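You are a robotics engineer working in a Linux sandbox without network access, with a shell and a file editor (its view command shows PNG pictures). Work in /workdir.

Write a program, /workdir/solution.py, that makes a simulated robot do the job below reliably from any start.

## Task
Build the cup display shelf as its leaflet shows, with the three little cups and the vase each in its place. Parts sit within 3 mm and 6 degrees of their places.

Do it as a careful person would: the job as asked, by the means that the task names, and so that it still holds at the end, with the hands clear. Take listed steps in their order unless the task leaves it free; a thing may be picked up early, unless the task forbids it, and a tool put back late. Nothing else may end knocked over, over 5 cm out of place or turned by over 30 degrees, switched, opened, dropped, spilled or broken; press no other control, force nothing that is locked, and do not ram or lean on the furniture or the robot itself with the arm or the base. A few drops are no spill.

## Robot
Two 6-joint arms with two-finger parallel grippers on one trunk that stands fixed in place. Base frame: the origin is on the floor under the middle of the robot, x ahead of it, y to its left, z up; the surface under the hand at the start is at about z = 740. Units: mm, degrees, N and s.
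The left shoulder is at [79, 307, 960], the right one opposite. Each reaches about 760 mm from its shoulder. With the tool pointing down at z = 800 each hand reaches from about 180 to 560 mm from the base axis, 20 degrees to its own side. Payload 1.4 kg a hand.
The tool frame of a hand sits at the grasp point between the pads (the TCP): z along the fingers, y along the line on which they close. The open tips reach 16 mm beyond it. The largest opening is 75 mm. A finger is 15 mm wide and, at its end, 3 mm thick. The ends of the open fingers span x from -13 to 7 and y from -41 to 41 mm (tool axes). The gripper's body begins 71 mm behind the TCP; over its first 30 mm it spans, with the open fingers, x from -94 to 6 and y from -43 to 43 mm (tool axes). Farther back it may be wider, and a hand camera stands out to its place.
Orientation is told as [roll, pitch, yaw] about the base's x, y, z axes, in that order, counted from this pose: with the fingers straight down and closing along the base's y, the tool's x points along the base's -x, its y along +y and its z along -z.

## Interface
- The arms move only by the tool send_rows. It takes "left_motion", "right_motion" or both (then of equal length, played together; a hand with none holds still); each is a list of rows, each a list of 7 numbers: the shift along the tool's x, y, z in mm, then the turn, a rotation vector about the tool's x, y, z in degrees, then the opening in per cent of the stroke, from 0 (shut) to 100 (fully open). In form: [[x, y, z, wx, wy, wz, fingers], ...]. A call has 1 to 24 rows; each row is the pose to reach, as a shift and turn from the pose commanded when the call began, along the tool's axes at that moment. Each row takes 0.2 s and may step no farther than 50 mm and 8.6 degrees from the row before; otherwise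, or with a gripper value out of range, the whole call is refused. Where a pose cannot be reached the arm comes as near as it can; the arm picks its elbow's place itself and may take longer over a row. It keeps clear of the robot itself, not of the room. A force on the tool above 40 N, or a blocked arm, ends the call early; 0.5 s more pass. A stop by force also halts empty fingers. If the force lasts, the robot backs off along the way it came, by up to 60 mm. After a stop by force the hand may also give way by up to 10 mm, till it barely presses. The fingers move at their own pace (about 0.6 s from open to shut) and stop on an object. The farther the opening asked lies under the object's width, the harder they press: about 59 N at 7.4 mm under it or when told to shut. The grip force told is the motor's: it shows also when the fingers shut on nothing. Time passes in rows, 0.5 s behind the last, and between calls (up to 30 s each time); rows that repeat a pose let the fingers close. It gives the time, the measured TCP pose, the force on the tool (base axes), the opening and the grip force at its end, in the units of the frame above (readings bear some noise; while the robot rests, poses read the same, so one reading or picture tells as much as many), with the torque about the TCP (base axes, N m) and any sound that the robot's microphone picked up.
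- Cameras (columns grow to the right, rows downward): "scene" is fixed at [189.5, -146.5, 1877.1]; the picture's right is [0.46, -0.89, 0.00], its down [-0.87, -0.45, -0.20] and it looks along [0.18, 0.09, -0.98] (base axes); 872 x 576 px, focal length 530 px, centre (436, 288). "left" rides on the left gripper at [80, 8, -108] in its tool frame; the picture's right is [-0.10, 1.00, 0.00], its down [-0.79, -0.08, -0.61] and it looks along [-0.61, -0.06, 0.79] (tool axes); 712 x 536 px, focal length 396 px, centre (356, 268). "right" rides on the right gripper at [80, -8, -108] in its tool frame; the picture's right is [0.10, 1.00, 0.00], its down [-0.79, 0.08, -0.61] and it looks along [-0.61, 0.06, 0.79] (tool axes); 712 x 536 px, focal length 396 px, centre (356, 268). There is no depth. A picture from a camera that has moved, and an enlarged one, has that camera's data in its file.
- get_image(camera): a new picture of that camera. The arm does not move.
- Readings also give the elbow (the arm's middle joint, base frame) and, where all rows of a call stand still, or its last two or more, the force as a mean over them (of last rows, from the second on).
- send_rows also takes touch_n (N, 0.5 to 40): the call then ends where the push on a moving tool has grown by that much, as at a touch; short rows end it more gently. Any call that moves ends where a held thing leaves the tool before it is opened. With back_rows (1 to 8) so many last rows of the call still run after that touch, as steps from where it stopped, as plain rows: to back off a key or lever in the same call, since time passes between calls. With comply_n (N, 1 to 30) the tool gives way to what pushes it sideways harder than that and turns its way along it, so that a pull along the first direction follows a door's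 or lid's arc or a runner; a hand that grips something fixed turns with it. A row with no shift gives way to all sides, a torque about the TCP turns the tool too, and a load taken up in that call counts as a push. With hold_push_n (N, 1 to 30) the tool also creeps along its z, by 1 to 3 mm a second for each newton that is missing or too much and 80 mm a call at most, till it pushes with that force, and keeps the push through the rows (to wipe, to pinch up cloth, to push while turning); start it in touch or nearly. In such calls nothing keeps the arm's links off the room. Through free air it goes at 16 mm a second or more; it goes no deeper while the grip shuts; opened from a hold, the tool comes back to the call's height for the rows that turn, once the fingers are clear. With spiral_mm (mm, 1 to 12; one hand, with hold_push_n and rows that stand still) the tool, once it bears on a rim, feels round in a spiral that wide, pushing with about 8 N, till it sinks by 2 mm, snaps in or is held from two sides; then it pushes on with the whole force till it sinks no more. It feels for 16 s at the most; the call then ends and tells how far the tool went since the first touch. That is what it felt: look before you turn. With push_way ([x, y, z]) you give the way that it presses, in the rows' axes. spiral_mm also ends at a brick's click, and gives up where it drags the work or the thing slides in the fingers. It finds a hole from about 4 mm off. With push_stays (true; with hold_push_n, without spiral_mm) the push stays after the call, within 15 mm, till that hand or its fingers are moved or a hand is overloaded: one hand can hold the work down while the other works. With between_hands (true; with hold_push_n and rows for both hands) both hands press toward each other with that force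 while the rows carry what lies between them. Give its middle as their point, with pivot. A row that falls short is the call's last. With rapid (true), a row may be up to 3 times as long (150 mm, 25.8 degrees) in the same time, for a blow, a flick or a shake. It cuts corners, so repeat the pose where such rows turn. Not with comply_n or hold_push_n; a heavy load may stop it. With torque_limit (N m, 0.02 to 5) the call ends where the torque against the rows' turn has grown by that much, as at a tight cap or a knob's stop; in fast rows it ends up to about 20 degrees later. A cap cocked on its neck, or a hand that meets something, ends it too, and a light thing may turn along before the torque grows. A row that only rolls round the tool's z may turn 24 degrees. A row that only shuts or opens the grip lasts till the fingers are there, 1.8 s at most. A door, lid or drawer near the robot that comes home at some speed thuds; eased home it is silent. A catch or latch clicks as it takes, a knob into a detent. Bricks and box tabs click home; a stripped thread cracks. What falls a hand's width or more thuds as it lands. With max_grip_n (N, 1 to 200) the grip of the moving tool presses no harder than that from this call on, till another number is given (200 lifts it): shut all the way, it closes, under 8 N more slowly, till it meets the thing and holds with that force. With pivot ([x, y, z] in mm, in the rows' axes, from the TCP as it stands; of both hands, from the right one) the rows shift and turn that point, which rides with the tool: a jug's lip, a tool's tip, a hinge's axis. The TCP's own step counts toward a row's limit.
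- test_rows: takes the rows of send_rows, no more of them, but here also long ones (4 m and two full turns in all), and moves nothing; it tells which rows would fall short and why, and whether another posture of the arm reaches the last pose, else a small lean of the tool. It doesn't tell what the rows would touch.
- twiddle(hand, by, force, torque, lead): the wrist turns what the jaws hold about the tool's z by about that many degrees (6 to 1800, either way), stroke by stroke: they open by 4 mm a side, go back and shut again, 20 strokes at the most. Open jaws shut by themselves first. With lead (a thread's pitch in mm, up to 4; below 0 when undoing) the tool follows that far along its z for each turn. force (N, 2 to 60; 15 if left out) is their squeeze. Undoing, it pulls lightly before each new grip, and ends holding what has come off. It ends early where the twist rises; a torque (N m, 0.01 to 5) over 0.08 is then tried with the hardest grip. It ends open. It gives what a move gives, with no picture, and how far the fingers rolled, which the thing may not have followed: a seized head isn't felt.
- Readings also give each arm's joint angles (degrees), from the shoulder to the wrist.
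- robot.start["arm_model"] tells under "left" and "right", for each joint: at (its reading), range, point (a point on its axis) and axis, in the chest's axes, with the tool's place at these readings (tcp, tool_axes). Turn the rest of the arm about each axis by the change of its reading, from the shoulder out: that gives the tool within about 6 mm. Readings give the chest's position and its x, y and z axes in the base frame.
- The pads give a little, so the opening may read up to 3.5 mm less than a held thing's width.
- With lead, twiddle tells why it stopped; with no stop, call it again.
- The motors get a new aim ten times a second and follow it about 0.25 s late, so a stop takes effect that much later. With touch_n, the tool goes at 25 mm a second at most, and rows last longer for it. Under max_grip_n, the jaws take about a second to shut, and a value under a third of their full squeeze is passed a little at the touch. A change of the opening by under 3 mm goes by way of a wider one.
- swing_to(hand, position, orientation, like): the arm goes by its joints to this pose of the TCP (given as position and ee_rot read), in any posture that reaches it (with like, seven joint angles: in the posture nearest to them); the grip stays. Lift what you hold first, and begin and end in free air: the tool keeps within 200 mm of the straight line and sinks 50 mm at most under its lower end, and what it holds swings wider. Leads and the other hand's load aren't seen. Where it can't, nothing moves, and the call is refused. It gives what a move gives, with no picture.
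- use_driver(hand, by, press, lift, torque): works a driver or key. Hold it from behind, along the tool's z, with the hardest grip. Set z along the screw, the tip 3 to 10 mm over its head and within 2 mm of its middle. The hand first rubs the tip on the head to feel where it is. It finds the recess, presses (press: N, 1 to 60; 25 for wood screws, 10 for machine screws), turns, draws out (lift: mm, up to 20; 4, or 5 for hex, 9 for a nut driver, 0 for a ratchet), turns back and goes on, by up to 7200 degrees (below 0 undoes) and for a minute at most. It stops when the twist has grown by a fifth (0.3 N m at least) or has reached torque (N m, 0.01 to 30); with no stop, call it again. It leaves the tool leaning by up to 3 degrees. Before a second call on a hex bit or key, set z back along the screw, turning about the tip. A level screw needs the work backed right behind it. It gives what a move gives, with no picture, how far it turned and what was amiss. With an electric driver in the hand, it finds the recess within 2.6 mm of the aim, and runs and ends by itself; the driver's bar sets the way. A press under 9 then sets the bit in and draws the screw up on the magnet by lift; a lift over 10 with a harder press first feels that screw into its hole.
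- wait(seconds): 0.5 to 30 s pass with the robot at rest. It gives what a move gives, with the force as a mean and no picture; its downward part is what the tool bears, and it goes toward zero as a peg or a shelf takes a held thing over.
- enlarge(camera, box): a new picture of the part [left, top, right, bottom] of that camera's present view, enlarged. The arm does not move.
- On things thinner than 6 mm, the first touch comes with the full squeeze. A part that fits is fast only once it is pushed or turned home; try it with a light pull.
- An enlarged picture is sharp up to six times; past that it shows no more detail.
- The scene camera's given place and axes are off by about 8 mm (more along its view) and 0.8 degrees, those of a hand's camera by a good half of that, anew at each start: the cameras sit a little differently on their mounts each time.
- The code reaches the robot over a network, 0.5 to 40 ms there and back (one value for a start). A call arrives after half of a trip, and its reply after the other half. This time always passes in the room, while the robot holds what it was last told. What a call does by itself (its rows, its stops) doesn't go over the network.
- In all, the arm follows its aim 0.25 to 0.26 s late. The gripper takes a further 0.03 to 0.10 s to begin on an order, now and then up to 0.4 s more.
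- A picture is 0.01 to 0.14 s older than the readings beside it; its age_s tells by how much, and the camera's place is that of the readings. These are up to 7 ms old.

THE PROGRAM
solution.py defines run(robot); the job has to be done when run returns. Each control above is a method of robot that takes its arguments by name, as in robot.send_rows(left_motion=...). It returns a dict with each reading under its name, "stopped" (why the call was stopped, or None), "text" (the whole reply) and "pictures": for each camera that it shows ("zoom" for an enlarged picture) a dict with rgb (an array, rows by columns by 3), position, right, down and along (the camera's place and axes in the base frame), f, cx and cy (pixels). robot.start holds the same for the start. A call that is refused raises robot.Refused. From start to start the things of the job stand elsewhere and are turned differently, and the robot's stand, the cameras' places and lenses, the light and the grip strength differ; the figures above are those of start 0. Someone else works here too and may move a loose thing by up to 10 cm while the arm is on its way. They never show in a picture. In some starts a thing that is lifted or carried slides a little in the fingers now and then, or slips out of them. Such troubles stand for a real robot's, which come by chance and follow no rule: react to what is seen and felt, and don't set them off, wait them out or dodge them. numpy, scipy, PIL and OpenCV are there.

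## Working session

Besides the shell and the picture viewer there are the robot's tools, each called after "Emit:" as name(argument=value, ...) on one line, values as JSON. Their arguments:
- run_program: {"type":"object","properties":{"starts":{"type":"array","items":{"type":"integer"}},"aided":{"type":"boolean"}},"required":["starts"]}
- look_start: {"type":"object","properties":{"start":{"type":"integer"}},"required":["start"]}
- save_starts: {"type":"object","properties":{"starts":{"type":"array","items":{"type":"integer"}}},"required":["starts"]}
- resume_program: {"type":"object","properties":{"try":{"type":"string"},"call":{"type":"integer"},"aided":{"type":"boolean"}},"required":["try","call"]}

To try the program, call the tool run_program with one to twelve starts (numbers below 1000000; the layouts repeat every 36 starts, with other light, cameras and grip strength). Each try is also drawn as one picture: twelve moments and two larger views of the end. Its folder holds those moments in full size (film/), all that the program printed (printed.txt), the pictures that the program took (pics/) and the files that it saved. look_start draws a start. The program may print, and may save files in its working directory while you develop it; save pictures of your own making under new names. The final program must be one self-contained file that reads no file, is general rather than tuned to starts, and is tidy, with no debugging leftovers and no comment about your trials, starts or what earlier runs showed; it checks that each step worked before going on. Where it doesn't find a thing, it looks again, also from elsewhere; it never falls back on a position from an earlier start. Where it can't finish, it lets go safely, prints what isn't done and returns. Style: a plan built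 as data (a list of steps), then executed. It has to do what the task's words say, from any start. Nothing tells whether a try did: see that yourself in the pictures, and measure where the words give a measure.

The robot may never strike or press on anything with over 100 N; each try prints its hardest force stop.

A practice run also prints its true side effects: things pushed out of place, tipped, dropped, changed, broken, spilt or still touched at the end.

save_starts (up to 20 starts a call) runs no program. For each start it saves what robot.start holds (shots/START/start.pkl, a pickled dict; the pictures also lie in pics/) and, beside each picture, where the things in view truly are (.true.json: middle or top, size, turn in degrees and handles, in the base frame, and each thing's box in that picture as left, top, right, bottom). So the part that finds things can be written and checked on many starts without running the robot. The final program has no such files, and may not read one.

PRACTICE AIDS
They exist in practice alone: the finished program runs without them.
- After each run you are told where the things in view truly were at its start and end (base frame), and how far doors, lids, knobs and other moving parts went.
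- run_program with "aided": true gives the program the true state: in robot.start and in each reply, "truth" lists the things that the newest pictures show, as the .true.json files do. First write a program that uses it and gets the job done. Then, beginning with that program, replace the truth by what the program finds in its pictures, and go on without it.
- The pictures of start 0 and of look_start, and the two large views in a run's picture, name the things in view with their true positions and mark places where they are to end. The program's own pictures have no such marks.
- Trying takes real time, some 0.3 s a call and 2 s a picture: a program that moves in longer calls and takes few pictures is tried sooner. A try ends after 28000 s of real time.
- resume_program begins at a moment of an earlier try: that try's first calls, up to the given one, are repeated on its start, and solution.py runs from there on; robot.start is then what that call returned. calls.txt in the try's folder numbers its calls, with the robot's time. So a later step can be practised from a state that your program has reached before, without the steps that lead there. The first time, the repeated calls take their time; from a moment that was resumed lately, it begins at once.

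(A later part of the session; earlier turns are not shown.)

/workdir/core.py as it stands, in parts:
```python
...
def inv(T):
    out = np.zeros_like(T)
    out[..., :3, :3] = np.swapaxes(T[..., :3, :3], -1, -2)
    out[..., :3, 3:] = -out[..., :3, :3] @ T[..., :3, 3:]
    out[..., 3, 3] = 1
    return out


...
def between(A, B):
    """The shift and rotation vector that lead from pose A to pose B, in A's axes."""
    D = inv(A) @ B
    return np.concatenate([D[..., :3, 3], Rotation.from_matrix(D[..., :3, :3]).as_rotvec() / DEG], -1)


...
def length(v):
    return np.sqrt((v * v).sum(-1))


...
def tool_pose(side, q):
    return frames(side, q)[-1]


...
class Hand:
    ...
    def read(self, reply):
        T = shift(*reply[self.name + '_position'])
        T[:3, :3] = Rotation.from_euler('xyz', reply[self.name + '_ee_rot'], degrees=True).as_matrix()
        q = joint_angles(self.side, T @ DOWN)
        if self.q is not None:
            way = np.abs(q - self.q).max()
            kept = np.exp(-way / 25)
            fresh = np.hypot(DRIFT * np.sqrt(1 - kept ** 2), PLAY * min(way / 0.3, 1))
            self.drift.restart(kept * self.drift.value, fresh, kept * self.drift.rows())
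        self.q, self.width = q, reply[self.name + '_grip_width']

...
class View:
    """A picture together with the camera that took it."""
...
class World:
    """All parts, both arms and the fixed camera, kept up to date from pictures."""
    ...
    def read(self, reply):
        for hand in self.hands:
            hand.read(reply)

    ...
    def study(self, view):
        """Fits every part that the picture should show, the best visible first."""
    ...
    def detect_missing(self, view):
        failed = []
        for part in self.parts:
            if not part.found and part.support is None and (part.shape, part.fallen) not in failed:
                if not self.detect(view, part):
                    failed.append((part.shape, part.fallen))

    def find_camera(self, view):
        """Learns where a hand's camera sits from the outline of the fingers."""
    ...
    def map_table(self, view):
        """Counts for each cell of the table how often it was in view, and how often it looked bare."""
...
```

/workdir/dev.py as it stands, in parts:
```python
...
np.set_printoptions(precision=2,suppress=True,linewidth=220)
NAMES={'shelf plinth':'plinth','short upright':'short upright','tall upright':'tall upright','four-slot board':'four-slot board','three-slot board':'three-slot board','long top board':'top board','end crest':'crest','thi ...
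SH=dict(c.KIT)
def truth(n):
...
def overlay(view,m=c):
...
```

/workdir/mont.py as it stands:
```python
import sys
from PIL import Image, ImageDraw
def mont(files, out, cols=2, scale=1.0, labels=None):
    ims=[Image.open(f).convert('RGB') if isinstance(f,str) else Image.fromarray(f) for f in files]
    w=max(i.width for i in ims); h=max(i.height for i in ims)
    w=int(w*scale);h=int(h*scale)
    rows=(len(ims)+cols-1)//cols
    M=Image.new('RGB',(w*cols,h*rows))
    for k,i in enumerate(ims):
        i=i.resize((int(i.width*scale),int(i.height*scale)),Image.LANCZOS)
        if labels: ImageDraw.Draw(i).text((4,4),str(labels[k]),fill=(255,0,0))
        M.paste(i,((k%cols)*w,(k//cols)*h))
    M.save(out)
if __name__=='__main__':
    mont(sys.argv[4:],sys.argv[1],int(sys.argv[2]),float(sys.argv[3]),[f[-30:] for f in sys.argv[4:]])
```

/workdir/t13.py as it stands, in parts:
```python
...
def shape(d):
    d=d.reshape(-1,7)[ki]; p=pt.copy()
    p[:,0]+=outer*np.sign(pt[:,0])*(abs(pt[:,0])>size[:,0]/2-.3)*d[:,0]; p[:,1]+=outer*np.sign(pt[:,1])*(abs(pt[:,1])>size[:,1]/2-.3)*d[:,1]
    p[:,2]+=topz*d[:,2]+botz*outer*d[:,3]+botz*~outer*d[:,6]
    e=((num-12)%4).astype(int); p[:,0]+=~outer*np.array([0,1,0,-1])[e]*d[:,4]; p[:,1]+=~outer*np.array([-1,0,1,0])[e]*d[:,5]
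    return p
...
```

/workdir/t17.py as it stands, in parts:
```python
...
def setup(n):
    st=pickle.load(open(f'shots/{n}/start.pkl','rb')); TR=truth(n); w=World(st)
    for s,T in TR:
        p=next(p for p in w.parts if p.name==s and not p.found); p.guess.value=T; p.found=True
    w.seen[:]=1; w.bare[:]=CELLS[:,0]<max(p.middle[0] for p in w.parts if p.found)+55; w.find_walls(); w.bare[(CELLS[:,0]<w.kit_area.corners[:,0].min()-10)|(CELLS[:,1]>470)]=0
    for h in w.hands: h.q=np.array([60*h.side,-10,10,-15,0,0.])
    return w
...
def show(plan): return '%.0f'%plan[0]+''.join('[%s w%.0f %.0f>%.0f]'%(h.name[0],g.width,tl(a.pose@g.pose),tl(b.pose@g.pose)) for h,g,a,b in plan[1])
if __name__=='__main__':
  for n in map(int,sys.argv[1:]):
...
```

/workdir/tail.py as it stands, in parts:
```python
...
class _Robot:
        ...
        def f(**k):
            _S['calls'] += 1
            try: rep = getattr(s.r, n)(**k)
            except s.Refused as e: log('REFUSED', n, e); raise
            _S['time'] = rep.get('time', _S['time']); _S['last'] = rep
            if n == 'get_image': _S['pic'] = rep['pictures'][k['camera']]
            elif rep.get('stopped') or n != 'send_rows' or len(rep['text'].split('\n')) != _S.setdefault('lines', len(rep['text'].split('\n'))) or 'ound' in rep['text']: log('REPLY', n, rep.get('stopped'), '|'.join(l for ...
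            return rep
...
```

```bash
cd /workdir; for n in 0 1 2 3; do echo "== $n"; grep -v Trace runs/008_start$n/log.txt | cut -c1-260 | head -24; done; ls runs/008_start0 runs/008_start0/looks
```

```text
== 0
[   4 c1 t4]    travel l way 171 err [ 0.1 -2.1  3. ] 0.7deg dq [-0.29 -0.84  0.03  0.11  0.02  0.08] F [-1.7, -3.1, -1.3] w75.0
[   8 c2 t10]    travel r way 314 err [-3.4  0.3  0.9] 1.0deg dq [ 0.01 -0.55  0.25  0.09 -0.87  0.47] F [-1.7, 3.0, -2.4] w75.0
[  12 c3 t10] look 1 scene 6 good +plinth0[ 466 -124  740] +four2[595 -60 740] +three3[ 319 -128  740] +top4[ 378 -446  740] +cup14[ 604 -490  740] +cup15[ 282 -256  740]
[  17 c4 t16]    travel l way 168 err [1.3 0.5 3.5] 1.1deg dq [ 0.25 -0.68 -0.49  0.08 -0.26 -0.27] F [-0.6, 1.2, 0.8] w75.0
[  20 c5 t16] look 2 left 2 good
[  25 c6 t22]    travel l way 217 err [ 0.4 -0.8  1.5] 0.2deg dq [-0.2   0.15 -0.56  0.42  0.22  0.27] F [0.3, 0.9, 0.3] w75.0
[  28 c7 t22] look 3 left 0 good
[  33 c8 t28]    travel l way 274 err [ 1.4 -1.9  1.9] 0.3deg dq [-0.15  0.41 -1.09  0.39  0.05  0.24] F [0.9, -0.1, 0.0] w75.0
[  35 c9 t28] look 4 left 3 good plinth0(0.93 n227 s3.3 d7.2) four2(0.89 n172 s2.1 d7.3) +crest12[447 374 751]
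[  40 c10 t34]    travel l way 234 err [0.4 0.3 3.9] 0.9deg dq [ 0.09 -0.61 -0.48  0.31  0.16  0.35] F [-1.7, 0.6, -0.5] w75.0
[  45 c11 t34] look 5 left 12 good +holder1[452 198 740] +tall6[462 283 756] +tall7[480 236 756] +short8[387 254 756] +short9[406 208 756] +short10[499 189 756] +short11[516 142 756] cup15(0.60 n67 s0.2 d7.2) +cup16[ 550 -344  740]
[  52 c13 t42]    travel l way 356 err [ 1.  -0.2 -0.9] 0.7deg dq [-0.16  0.64 -0.32  0.38 -0.11 -0.04] F [1.3, 1.9, 0.4] w75.0
[  55 c14 t46]    travel r way 165 err [2.7 0.4 2.2] 0.9deg dq [-0.11 -0.04 -0.57 -0.08  0.37 -0.33] F [-2.3, -0.4, -0.4] w75.0
[  58 c15 t46] look 6 right 7 good top4(0.99 n179 s1.9 d3.2) cup14(0.61 n54 s1.0 d4.1) cup16(0.93 n46 s1.0 d3.0)
[  63 c16 t52]    travel r way 213 err [-1.5 -2.   0.9] 0.6deg dq [-0.17 -0.09 -0.06  0.34 -0.44 -0.16] F [-3.9, 0.6, -3.1] w75.0
[  66 c17 t52] look 7 right 5 good
[  69 c18 t56]    travel r way 243 err [-0.8 -0.9 -0.6] 0.4deg dq [-0.14 -0.18  0.4  -0.09  0.15 -0.19] F [-4.1, -2.1, -1.4] w75.0
[  73 c19 t56] look 8 right 6 good
[  77 c20 t62]    travel r way 232 err [ 0.1 -0.5  2.2] 0.8deg dq [ 0.23 -0.39 -0.43  0.16 -0.52 -0.2 ] F [-1.8, 1.1, 0.2] w75.0
[  82 c21 t62] look 9 right 13 good crest12(0.81 n21 s4.4 d4.3)
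  File "solution.py", line 1987, in run
    b = Builder(robot); b.search = lambda *a: None; b.survey(); _snap(b, 'think')
                                                                ~~~~~^^^^^^^^^^^^
  File "solution.py", line 1971, in _snap
== 1
[   6 c2 t7]    travel l way 420 err [-1.7 -0.8  3.2] 1.1deg dq [-0.36 -0.79 -0.05  0.14  0.92  0.06] F [-0.4, -1.8, -2.2] w75.0
[  13 c4 t14]    travel r way 388 err [-0.2  1.   3.8] 0.8deg dq [ 0.23 -0.62 -0.33  0.25 -0.13  0.26] F [-1.1, 2.4, -1.7] w75.0
[  16 c5 t14] look 1 scene 2 good +three3[ 466 -198  740] +top4[ 353 -439  740]
[  22 c6 t20]    travel l way 159 err [ 0.2 -0.6  2.1] 0.7deg dq [ 0.1  -0.48 -0.31  0.14 -0.31 -0.05] F [-2.1, 0.7, -1.4] w75.0
[  28 c7 t20] look 2 left 4 good +holder1[374 271 740] +tall6[407 350 756] +tall7[412 300 756] +short8[327 342 756] +short9[332 292 756] +short10[416 251 756] +short11[421 201 756]
[  33 c8 t26]    travel l way 223 err [0.3 0.1 1. ] 0.2deg dq [ 0.01 -0.09 -0.09  0.02 -0.03 -0.12] F [-4.3, -0.3, -2.2] w75.0
[  36 c9 t26] look 3 left 7 good holder1(0.91 n135 s2.1 d5.8) +four2[518  48 740] tall6(0.75 n142 s2.6 d5.8) tall7(0.82 n146 s1.7 d6.1) short9(0.94 n31 s1.8 d5.4) short10(0.71 n84 s0.8 d6.3) short11(0.90 n103 s1.3 d6.6)
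[  40 c10 t31]    travel l way 282 err [ 0.8 -0.4  1.8] 0.2deg dq [-0.05  0.24 -0.81  0.53  0.18  0.23] F [1.5, -1.7, 0.7] w75.0
[  44 c11 t31] look 4 left 6 good holder1(0.97 n153 s2.3 d3.5) four2(0.93 n192 s1.8 d3.8) three3(0.89 n122 s2.0 d16.3) tall7(0.93 n58 s2.0 d3.9) short10(0.81 n93 s2.3 d4.0) short11(0.61 n89 s1.9 d3.8)
[  48 c12 t37]    travel l way 221 err [ 0.6 -0.2  3.4] 0.9deg dq [-0.1  -0.63 -0.32  0.03  0.24  0.21] F [-1.0, 1.3, 0.1] w75.0
[  51 c13 t37] look 5 left 7 good +plinth0[334 -41 740] +cup14[222   4 740]
[  59 c15 t46]    travel l way 395 err [ 0.6 -0.3 -0.7] 0.4deg dq [-0.16  0.24 -0.05  0.12 -0.04 -0.13] F [-0.6, 0.7, -1.8] w75.0
[  63 c16 t50]    travel r way 142 err [-0.5  0.3  3.4] 0.7deg dq [ 0.12 -0.68 -0.36  0.39 -0.01  0.14] F [-1.4, 0.3, -0.4] w75.0
[  66 c17 t50] look 6 right 4 good top4(0.95 n218 s2.1 d4.7)
[  70 c18 t55]    travel r way 208 err [0.4 0.7 1.9] 0.5deg dq [ 0.11  0.14 -0.67  0.52  0.09  0.38] F [-0.2, -1.6, -0.3] w75.0
[  74 c19 t55] look 7 right 4 good three3(0.94 n187 s1.9 d3.2) top4(0.95 n129 s1.3 d4.1) +cup15[ 353 -281  740]
[  78 c20 t61]    travel r way 240 err [-0.2 -0.2  0.5] 0.3deg dq [-0.08  0.11 -0.3   0.33  0.08 -0.22] F [0.2, 0.1, 0.1] w75.0
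[  83 c21 t61] look 8 right 6 good
[  88 c22 t67]    travel r way 242 err [ 1.4 -1.   4.2] 0.9deg dq [-0.11 -0.56 -0.72  0.52 -0.52 -0.17] F [0.1, 0.1, 2.6] w75.0
[  91 c23 t67] look 9 right 13 good plinth0(1.00 n226 s1.2 d7.0) four2(0.95 n95 s0.4 d6.5) three3(0.96 n94 s1.0 d10.0) top4(1.00 n38 s0.6 d13.5) +vase5[ 211 -265  740] short11(0.79 n57 s0.6 d3.6) cup14(0.94 n62 s2.1 d6.6) cup15(0.70 n20 s0.5 d10.7)
  File "solution.py", line 1987, in run
    b = Builder(robot); b.search = lambda *a: None; b.survey(); _snap(b, 'think')
                                                                ~~~~~^^^^^^^^^^^^
  File "solution.py", line 1971, in _snap
== 2
[   3 c1 t4]    travel l way 181 err [-0.6 -0.6  4.4] 0.8deg dq [ 0.18 -0.65 -0.44  0.29 -0.22 -0.08] F [-1.3, -1.9, -0.2] w75.0
[   7 c2 t9]    travel r way 311 err [-0.1  0.5  3.5] 0.9deg dq [ 0.12 -0.63 -0.24  0.07 -0.02  0.27] F [-0.1, 2.0, 0.4] w75.0
[  11 c3 t9] look 1 scene 4 good +three3[ 631 -207  740] +top4[ 393 -548  740] +cup14[ 584 -349  740] +cup15[ 536 -499  740]
[  16 c4 t15]    travel l way 146 err [-0.6 -0.8  3.5] 0.7deg dq [-0.22 -0.67 -0.39  0.4   0.01  0.04] F [-0.2, 0.1, 0.4] w75.0
[  19 c5 t15] look 2 left 1 good +crest12[360 146 751]
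[  24 c6 t21]    travel l way 212 err [-0.6  0.2  1.7] 0.1deg dq [ 0.03 -0.21 -0.09  0.22  0.03 -0.05] F [-4.6, -0.9, -2.3] w75.0
[  27 c7 t21] look 3 left 1 good +crest13[518 279 752]
[  31 c8 t27]    travel l way 279 err [-0.9  0.5  2.6] 0.2deg dq [ 0.07 -0.33 -0.06  0.23 -0.16  0.03] F [1.4, -0.2, 1.1] w75.0
[  35 c9 t27] look 4 left 12 good +plinth0[ 480 -130  740] +holder1[491 168 740] +four2[629   2 740] three3(0.96 n128 s4.0 d3.3) +tall6[538 240 756] +tall7[534 190 756] +short8[458 247 756] +short9[454 197 756] +short10[529 140 756] +short11[525  90 756] crest
[  39 c10 t33]    travel l way 206 err [-1.1  0.3  3.1] 0.7deg dq [-0.08 -0.59 -0.23  0.31  0.04  0.52] F [-1.4, 1.5, -1.1] w75.0
[  41 c11 t33] look 5 left 10 good !cup15(0.24 n17 s0.9 d1.9) +cup16[ 353 -253  740]
[  46 c13 t41]    travel l way 389 err [0.9 0.1 0.8] 0.4deg dq [-0.16 -0.02 -0.16 -0.02 -0.06 -0.23] F [-0.1, 0.5, 0.2] w75.0
[  50 c14 t45]    travel r way 165 err [0.8 1.2 2.3] 1.3deg dq [ 0.08 -0.68 -0.24 -0.02  0.15 -0.85] F [-0.8, -0.5, 0.0] w75.0
[  52 c15 t45] look 6 right 6 good top4(0.95 n85 s2.2 d3.2) cup14(0.97 n37 s1.2 d3.4) cup15(0.66 n73 s1.1 d3.8) cup16(0.98 n44 s1.9 d3.6)
[  56 c16 t51]    travel r way 245 err [ 1.3 -0.1  1.4] 0.4deg dq [ 0.11  0.21 -0.67  0.28 -0.04  0.24] F [3.2, -3.3, 3.2] w75.0
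[  59 c17 t51] look 7 right 7 good +vase5[ 496 -414  740]
[  64 c19 t58]    travel r way 314 err [ 1.3 -0.5  2.8] 0.4deg dq [-0.19 -0.05 -0.57  0.28  0.17  0.3 ] F [-0.1, -0.1, 0.5] w75.0
[  66 c20 t58] look 8 right 8 good
[  70 c21 t63]    travel r way 254 err [ 0.9 -0.8  2.2] 0.8deg dq [-0.33 -0.63 -0.15 -0.02 -0.05  0.23] F [-0.7, -0.2, 0.7] w75.0
[  72 c22 t63] look 9 right 13 good
  File "solution.py", line 1987, in run
    b = Builder(robot); b.search = lambda *a: None; b.survey(); _snap(b, 'think')
                                                                ~~~~~^^^^^^^^^^^^
  File "solution.py", line 1971, in _snap
== 3
[   4 c1 t4]    travel l way 117 err [ 0.9 -0.8  3.3] 1.0deg dq [-0.3  -0.77 -0.06 -0.16  0.11  0.38] F [0.1, -2.0, -1.2] w75.0
[   9 c3 t10]    travel r way 328 err [-0.6  0.1  3.1] 0.7deg dq [ 0.15 -0.46 -0.3   0.16 -0.36  0.14] F [-0.1, 0.8, 0.3] w75.0
[  12 c4 t10] look 1 scene 5 good +plinth0[386   0 740] +four2[571 150 740] +three3[536 -58 740] +top4[ 334 -283  740] +cup14[ 551 -379  740]
[  15 c5 t16]    travel l way 168 err [-0.1 -0.2  3. ] 1.2deg dq [ 0.23 -0.92 -0.23  0.07 -0.25  0.12] F [-0.6, -0.9, 0.2] w75.0
[  20 c6 t16] look 2 left 3 good plinth0(0.97 n68 s1.0 d5.7) four2(0.86 n125 s1.6 d5.9) +crest12[282 315 751]
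[  24 c7 t22]    travel l way 207 err [0.9 0.4 0.7] 0.3deg dq [-0.06  0.28 -0.56  0.29  0.24 -0.03] F [3.7, 0.2, 1.7] w75.0
[  27 c8 t22] look 3 left 10 good +holder1[418 289 740] +tall6[454 366 756] +tall7[457 316 756] +short8[374 361 756] +short9[377 311 756] +short10[460 266 756] +short11[463 216 756]
[  31 c9 t27]    travel l way 296 err [-0.4  0.3 -2.3] 0.3deg dq [ 0.03  0.15  0.3  -0.13 -0.08  0.01] F [-1.5, 1.1, -2.1] w75.0
[  36 c10 t27] look 4 left 9 good holder1(0.99 n201 s2.3 d4.0) four2(0.96 n127 s1.0 d3.8) three3(0.94 n187 s0.7 d3.1) tall6(0.97 n29 s0.8 d4.3) tall7(0.90 n125 s1.5 d4.3) short9(0.97 n29 s1.3 d4.1) short10(0.94 n77 s1.4 d4.1) short11(0.87 n79 s1.6 d4.0)
[  41 c11 t33]    travel l way 199 err [0.5 1.1 3.2] 0.6deg dq [ 0.16 -0.48 -0.39  0.37  0.13 -0.45] F [0.0, 0.8, 0.4] w75.0
[  47 c12 t33] look 5 left 11 good +cup15[ 435 -225  740] +cup16[ 270 -109  740]
[  55 c14 t42]    travel l way 370 err [ 1.   0.2 -0.2] 0.5deg dq [-0.11  0.39 -0.27  0.18 -0.15 -0.18] F [0.3, 0.4, -1.8] w75.0
[  58 c15 t45]    travel r way 139 err [-1.3 -0.2  3.2] 0.7deg dq [-0.21 -0.83 -0.25  0.34  0.02  0.3 ] F [0.1, -0.6, 0.7] w75.0
[  60 c16 t45] look 6 right 7 good +vase5[ 450 -402  740]
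[  65 c17 t50]    travel r way 230 err [-0.2 -0.9  1.4] 0.2deg dq [-0.1   0.02 -0.32  0.3  -0.11 -0.09] F [2.4, -0.6, 0.6] w75.0
[  67 c18 t50] look 7 right 7 good
[  71 c19 t56]    travel r way 283 err [ 1.4 -0.7  2.7] 0.7deg dq [-0.06 -0.28 -0.27 -0.06 -0.25 -0.02] F [2.5, 0.6, 0.8] w75.0
[  73 c20 t56] look 8 right 7 good
[  76 c21 t62]    travel r way 235 err [-0.8 -0.4  2.5] 1.1deg dq [ 0.23 -0.92 -0.11 -0.07 -0.35 -0.27] F [-1.5, -0.5, 0.2] w75.0
[  80 c22 t62] look 9 right 13 good
  File "solution.py", line 1987, in run
    b = Builder(robot); b.search = lambda *a: None; b.survey(); _snap(b, 'think')
                                                                ~~~~~^^^^^^^^^^^^
  File "solution.py", line 1971, in _snap
runs/008_start0:
calls.txt
film
film.png
log.txt
looks
moves.txt
pics
printed.txt
snap_21.pkl
solution.py

runs/008_start0/looks:
001.cam
001.jpg
001.pkl
001.png
002.cam
002.jpg
002.pkl
002.png
003.cam
003.jpg
003.pkl
003.png
004.cam
004.jpg
004.pkl
004.png
005.cam
005.jpg
005.pkl
005.png
006.cam
006.jpg
006.pkl
006.png
007.cam
007.jpg
007.pkl
007.png
008.cam
008.jpg
008.pkl
008.png
009.cam
009.jpg
009.pkl
009.png
```

```bash
cd /workdir; cat >> dev.py <<'EOF'
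def load(f):
    u=pickle.Unpickler(open(f,'rb')); u.persistent_load=lambda k: None if k=='ROBOT' else getattr(c,k); return u.load()
def pic(run,n):
    d=pickle.load(open(f'{run}/looks/{n:03d}.cam','rb')); d['rgb']=np.ascontiguousarray(cv2.imread(f'{run}/looks/{n:03d}.png')[...,::-1]); return d
def view_of(run,n):
    w,h=load(f'{run}/looks/{n:03d}.pkl'); return c.View(w,pic(run,n),h)
def fake(hands):
    r={}
    for h in hands:
        T=c.tool_pose(h.side,h.q)@c.inv(c.DOWN)
        r[h.name+'_position']=T[:3,3]; r[h.name+'_ee_rot']=c.Rotation.from_matrix(T[:3,:3]).as_euler('xyz',degrees=True); r[h.name+'_grip_width']=h.width
    return r
def short(w,p): return p.name.replace(' upright', '').replace('-slot board', '').replace(' board', '') + str(w.parts.index(p))
def compare(w,n):
    T=truth(n); out=[]
    for p in w.parts:
        if p.support: continue
        if not p.found: out.append('MISSING '+short(w,p)); continue
        cand=[t for s,t in T if s==p.name]
        if not cand: out.append(short(w,p)+'?'); continue
        e=min((c.between(t,p.pose) for t in cand),key=lambda e:c.length(e[:2]))
        t=min(cand,key=lambda t:c.length((t-p.pose)[:2,3]))
        yaw=e[5] if p is w.plinth or p is w.holder else (e[5]+90)%180-90
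        out.append('%s(%.0f %.0f %.1f%s)'%(short(w,p),*(p.pose-t)[:3,3],'' if p.shape.profile is not None else ' %.1fd'%yaw))
    return out
EOF
cat > rp.py <<'EOF'
import sys,time; from dev import *
def replay(n,verbose=False):
    run=f'runs/008_start{n}'
    w=c.World(pickle.load(open(f'shots/{n}/start.pkl','rb'))); firsts={}
    for k in range(1,10):
        w0,h0=load(f'{run}/looks/{k:03d}.pkl'); w.read(fake(w0.hands)); hand=h0 and w.hands[w0.hands.index(h0)]
        v=c.View(w,pic(run,k),hand); t=time.time()
        ok=hand and w.find_camera(v)
        if hand and not ok: print('no camera',k)
        w.study(v); w.detect_missing(v); w.map_table(v)
        for p in w.parts:
            if p.found and p.support is None: firsts.setdefault(short(w,p),k)
        if verbose: cv2.imwrite(f'tmp/rp{k}.jpg',overlay(v)[...,::-1])
    return w,firsts
if __name__=='__main__':
    for n in map(int,sys.argv[1:]):
        t=time.process_time(); w,f=replay(n,len(sys.argv)==2); print(n,'%.0fs'%(time.process_time()-t),*compare(w,n)); print('   ',*[f'{a}@{b}' for a,b in f.items()],[ (p.tint[:2]/max(p.tint[2],1e-6)).round(2).tolist() for p in w.parts[-3:]])
EOF
export OMP_NUM_THREADS=1; python rp.py 0 1 2 3 4 5 > tmp/a.txt & python rp.py 6 7 8 9 10 11 > tmp/b.txt; wait; cat tmp/a.txt tmp/b.txt
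```

```text
0 8s plinth0(-0 -1 -0.0 0.5d) holder1(-3 -0 0.0 0.3d) four2(-0 0 0.0 0.3d) three3(-0 -2 0.0 0.4d) top4(1 -2 0.0 0.3d) vase5(2 -1 -0.0) crest12(-3 2 -0.9 1.3d) MISSING crest13 cup14(4 -2 0.0) cup15(-0 -2 0.1) cup16(1 -0 0.1)
    plinth0@1 four2@1 three3@1 top4@1 cup14@1 cup15@1 crest12@4 cup16@5 vase5@7 holder1@9 [[-0.03, -0.1], [-0.05, 0.08], [0.03, 0.01]]
1 9s plinth0(9 4 -0.0 0.7d) holder1(6 4 0.0 0.3d) four2(9 5 -0.0 0.9d) three3(11 5 0.0 0.7d) top4(14 3 -0.0 0.8d) vase5(12 2 -0.0) MISSING crest12 MISSING crest13 cup14(9 2 0.1) cup15(12 3 0.0) cup16(10 2 0.0)
    three3@1 top4@1 holder1@2 four2@3 plinth0@5 cup14@5 cup15@7 vase5@9 cup16@9 [[-0.08, 0.06], [0.03, 0.0], [-0.13, -0.23]]
2 8s plinth0(1 5 -0.0 0.3d) holder1(2 6 0.0 -0.0d) four2(1 6 0.0 -0.5d) three3(1 6 -0.0 0.2d) top4(2 4 0.0 -0.2d) vase5(2 5 -0.0) crest12(1 5 -0.0 0.3d) crest13(1 4 1.4 3.6d) cup14(2 5 0.0) cup15(2 5 0.0) cup16(1 6 0.0)
    three3@1 top4@1 cup14@1 cup15@1 crest12@2 holder1@3 crest13@3 plinth0@4 four2@4 cup16@5 vase5@7 [[0.03, 0.01], [-0.08, -0.17], [-0.06, 0.07]]
3 7s plinth0(2 -2 -0.0 -0.0d) MISSING holder1 four2(2 -1 0.0 -0.4d) three3(2 -2 0.0 0.5d) top4(3 -2 -0.0 -0.3d) vase5(3 -2 0.0) crest12(2 -1 -0.0 0.2d) crest13(1 -2 -0.1 0.5d) cup14(2 -2 0.0) cup15(2 -2 0.1) cup16(2 -2 0.1)
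    plinth0@1 four2@1 three3@1 top4@1 cup14@1 crest12@2 crest13@3 cup15@5 cup16@5 vase5@6 [[-0.07, 0.07], [-0.1, -0.19], [0.03, 0.01]]
4 8s plinth0(8 2 -0.0 1.4d) MISSING holder1 four2(7 4 0.0 1.0d) three3(10 -1 -0.0 1.4d) top4(13 -1 0.0 0.6d) vase5(15 3 -0.0) crest12(2 4 -0.2 0.4d) MISSING crest13 cup14(14 1 0.0) cup15(12 4 -0.0) cup16(16 1 0.0)
    plinth0@1 four2@1 three3@1 top4@1 cup14@1 cup15@1 crest12@3 cup16@6 vase5@7 [[0.03, -0.01], [-0.07, -0.14], [-0.06, 0.06]]
5 6s plinth0(-15 2 -0.0 -0.6d) holder1(-11 2 0.0 -0.9d) four2(-15 -0 -0.0 -0.6d) three3(-18 -1 -0.0 -0.8d) top4(-21 3 0.0 -0.8d) vase5(-20 -1 0.0) crest12(-9 3 -0.2 -0.3d) crest13(-12 4 0.0 -0.6d) cup14(-19 0 0.1) cup15(-21 1 0.0) cup16(-24 0 0.0)
    plinth0@1 holder1@1 four2@1 three3@1 top4@1 crest12@3 vase5@4 crest13@4 cup14@4 cup15@5 cup16@7 [[-0.05, 0.07], [0.03, 0.01], [-0.1, -0.19]]
6 7s plinth0(13 -4 -0.0 0.3d) holder1(12 -3 0.0 0.1d) four2(13 -3 -0.0 0.5d) three3(15 -3 0.0 0.4d) top4(15 -5 -0.0 0.7d) vase5(15 -4 0.1) crest12(12 -3 0.0 -0.8d) crest13(11 -3 -0.1 -0.1d) cup14(13 -4 0.1) cup15(14 -3 0.1) MISSING cup16
    plinth0@1 holder1@1 four2@1 three3@1 top4@1 cup14@1 cup15@1 crest12@3 crest13@3 vase5@5 [[0.04, 0.01], [-0.07, 0.07], [0.0, 0.0]]
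7 6s plinth0(20 3 -0.0 -179.3d) holder1(17 5 0.0 0.8d) four2(19 6 -0.0 0.4d) three3(21 4 0.0 0.5d) top4(23 2 0.0 0.5d) MISSING vase5 crest12(17 3 0.3 1.3d) crest13(19 2 -0.1 0.5d) cup14(23 5 0.0) cup15(25 4 0.1) cup16(-146 -99 0.0)
    plinth0@1 four2@1 three3@1 top4@1 cup14@1 cup15@1 cup16@1 holder1@2 crest12@2 crest13@5 [[-0.06, 0.07], [0.03, 0.02], [-0.05, -0.11]]
8 8s plinth0(-5 0 -0.0 -0.3d) holder1(-3 0 0.0 -0.5d) four2(-4 -1 -0.0 -0.4d) three3(-6 -1 0.0 -0.3d) top4(-6 1 0.0 -0.3d) vase5(-8 -0 0.0) crest12(-5 1 0.1 -0.4d) MISSING crest13 cup14(-6 0 0.1) cup15(-6 -1 0.0) cup16(-8 0 -0.0)
    holder1@1 four2@1 three3@1 top4@1 crest12@1 plinth0@4 cup14@5 cup15@5 vase5@6 cup16@6 [[-0.1, -0.18], [-0.06, 0.07], [0.07, 0.05]]
9 9s plinth0(-2 -0 -0.0 -0.2d) holder1(-4 -0 0.0 0.5d) four2(-3 1 -0.0 0.4d) three3(-2 0 -0.0 0.1d) top4(-1 -1 0.0 -0.2d) vase5(-0 0 0.0) crest12(-3 0 -0.2 0.3d) MISSING crest13 cup14(-1 -0 0.0) cup15(-2 -1 -0.0) cup16(-2 -1 0.0)
    four2@1 top4@1 crest12@2 holder1@3 three3@4 cup14@5 cup15@5 vase5@6 cup16@7 plinth0@9 [[0.02, 0.0], [-0.07, 0.07], [-0.13, -0.21]]
10 7s plinth0(5 8 -0.0 -0.1d) holder1(6 8 0.0 -0.1d) four2(5 7 0.0 0.0d) three3(5 8 0.0 0.5d) top4(5 7 -0.0 -0.5d) vase5(5 7 0.0) crest12(6 8 0.7 -0.3d) MISSING crest13 cup14(5 7 0.0) cup15(6 7 -0.0) cup16(6 9 0.0)
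    plinth0@1 holder1@1 four2@1 three3@1 top4@1 cup14@1 cup15@1 crest12@2 vase5@5 cup16@6 [[0.03, 0.02], [-0.07, 0.07], [-0.06, -0.15]]
11 7s plinth0(-12 1 -0.0 0.2d) MISSING holder1 four2(-12 1 0.0 -0.5d) three3(-12 1 0.0 0.1d) top4(-13 2 0.0 -0.6d) vase5(-13 1 0.0) crest12(-10 3 0.2 -0.8d) crest13(-11 2 -0.3 0.3d) cup14(-12 2 -0.0) cup15(-13 1 0.0) cup16(-13 1 -0.0)
    plinth0@1 four2@1 three3@1 top4@1 cup14@1 crest12@2 crest13@5 cup15@5 cup16@6 vase5@7 [[-0.06, 0.05], [-0.1, -0.19], [0.01, -0.01]]
```

```bash
cd /workdir; export OMP_NUM_THREADS=1; python rp.py 7; python mont.py tmp/m.jpg 3 0.85 tmp/rp[1-9].jpg
```

```text
7 7s plinth0(21 -1 -0.0 0.7d) holder1(18 1 0.0 0.9d) four2(20 1 -0.0 0.4d) three3(22 -0 0.0 0.5d) top4(24 -3 0.0 0.5d) MISSING vase5 crest12(18 -1 -0.0 1.2d) crest13(20 -3 -0.1 0.5d) cup14(24 0 0.0) cup15(25 -1 0.0) cup16(-145 -103 -0.0)
    plinth0@1 four2@1 top4@1 cup14@1 cup15@1 cup16@1 holder1@2 three3@4 crest12@4 crest13@5 [[-0.06, 0.07], [0.03, 0.02], [-0.05, -0.12]]
```

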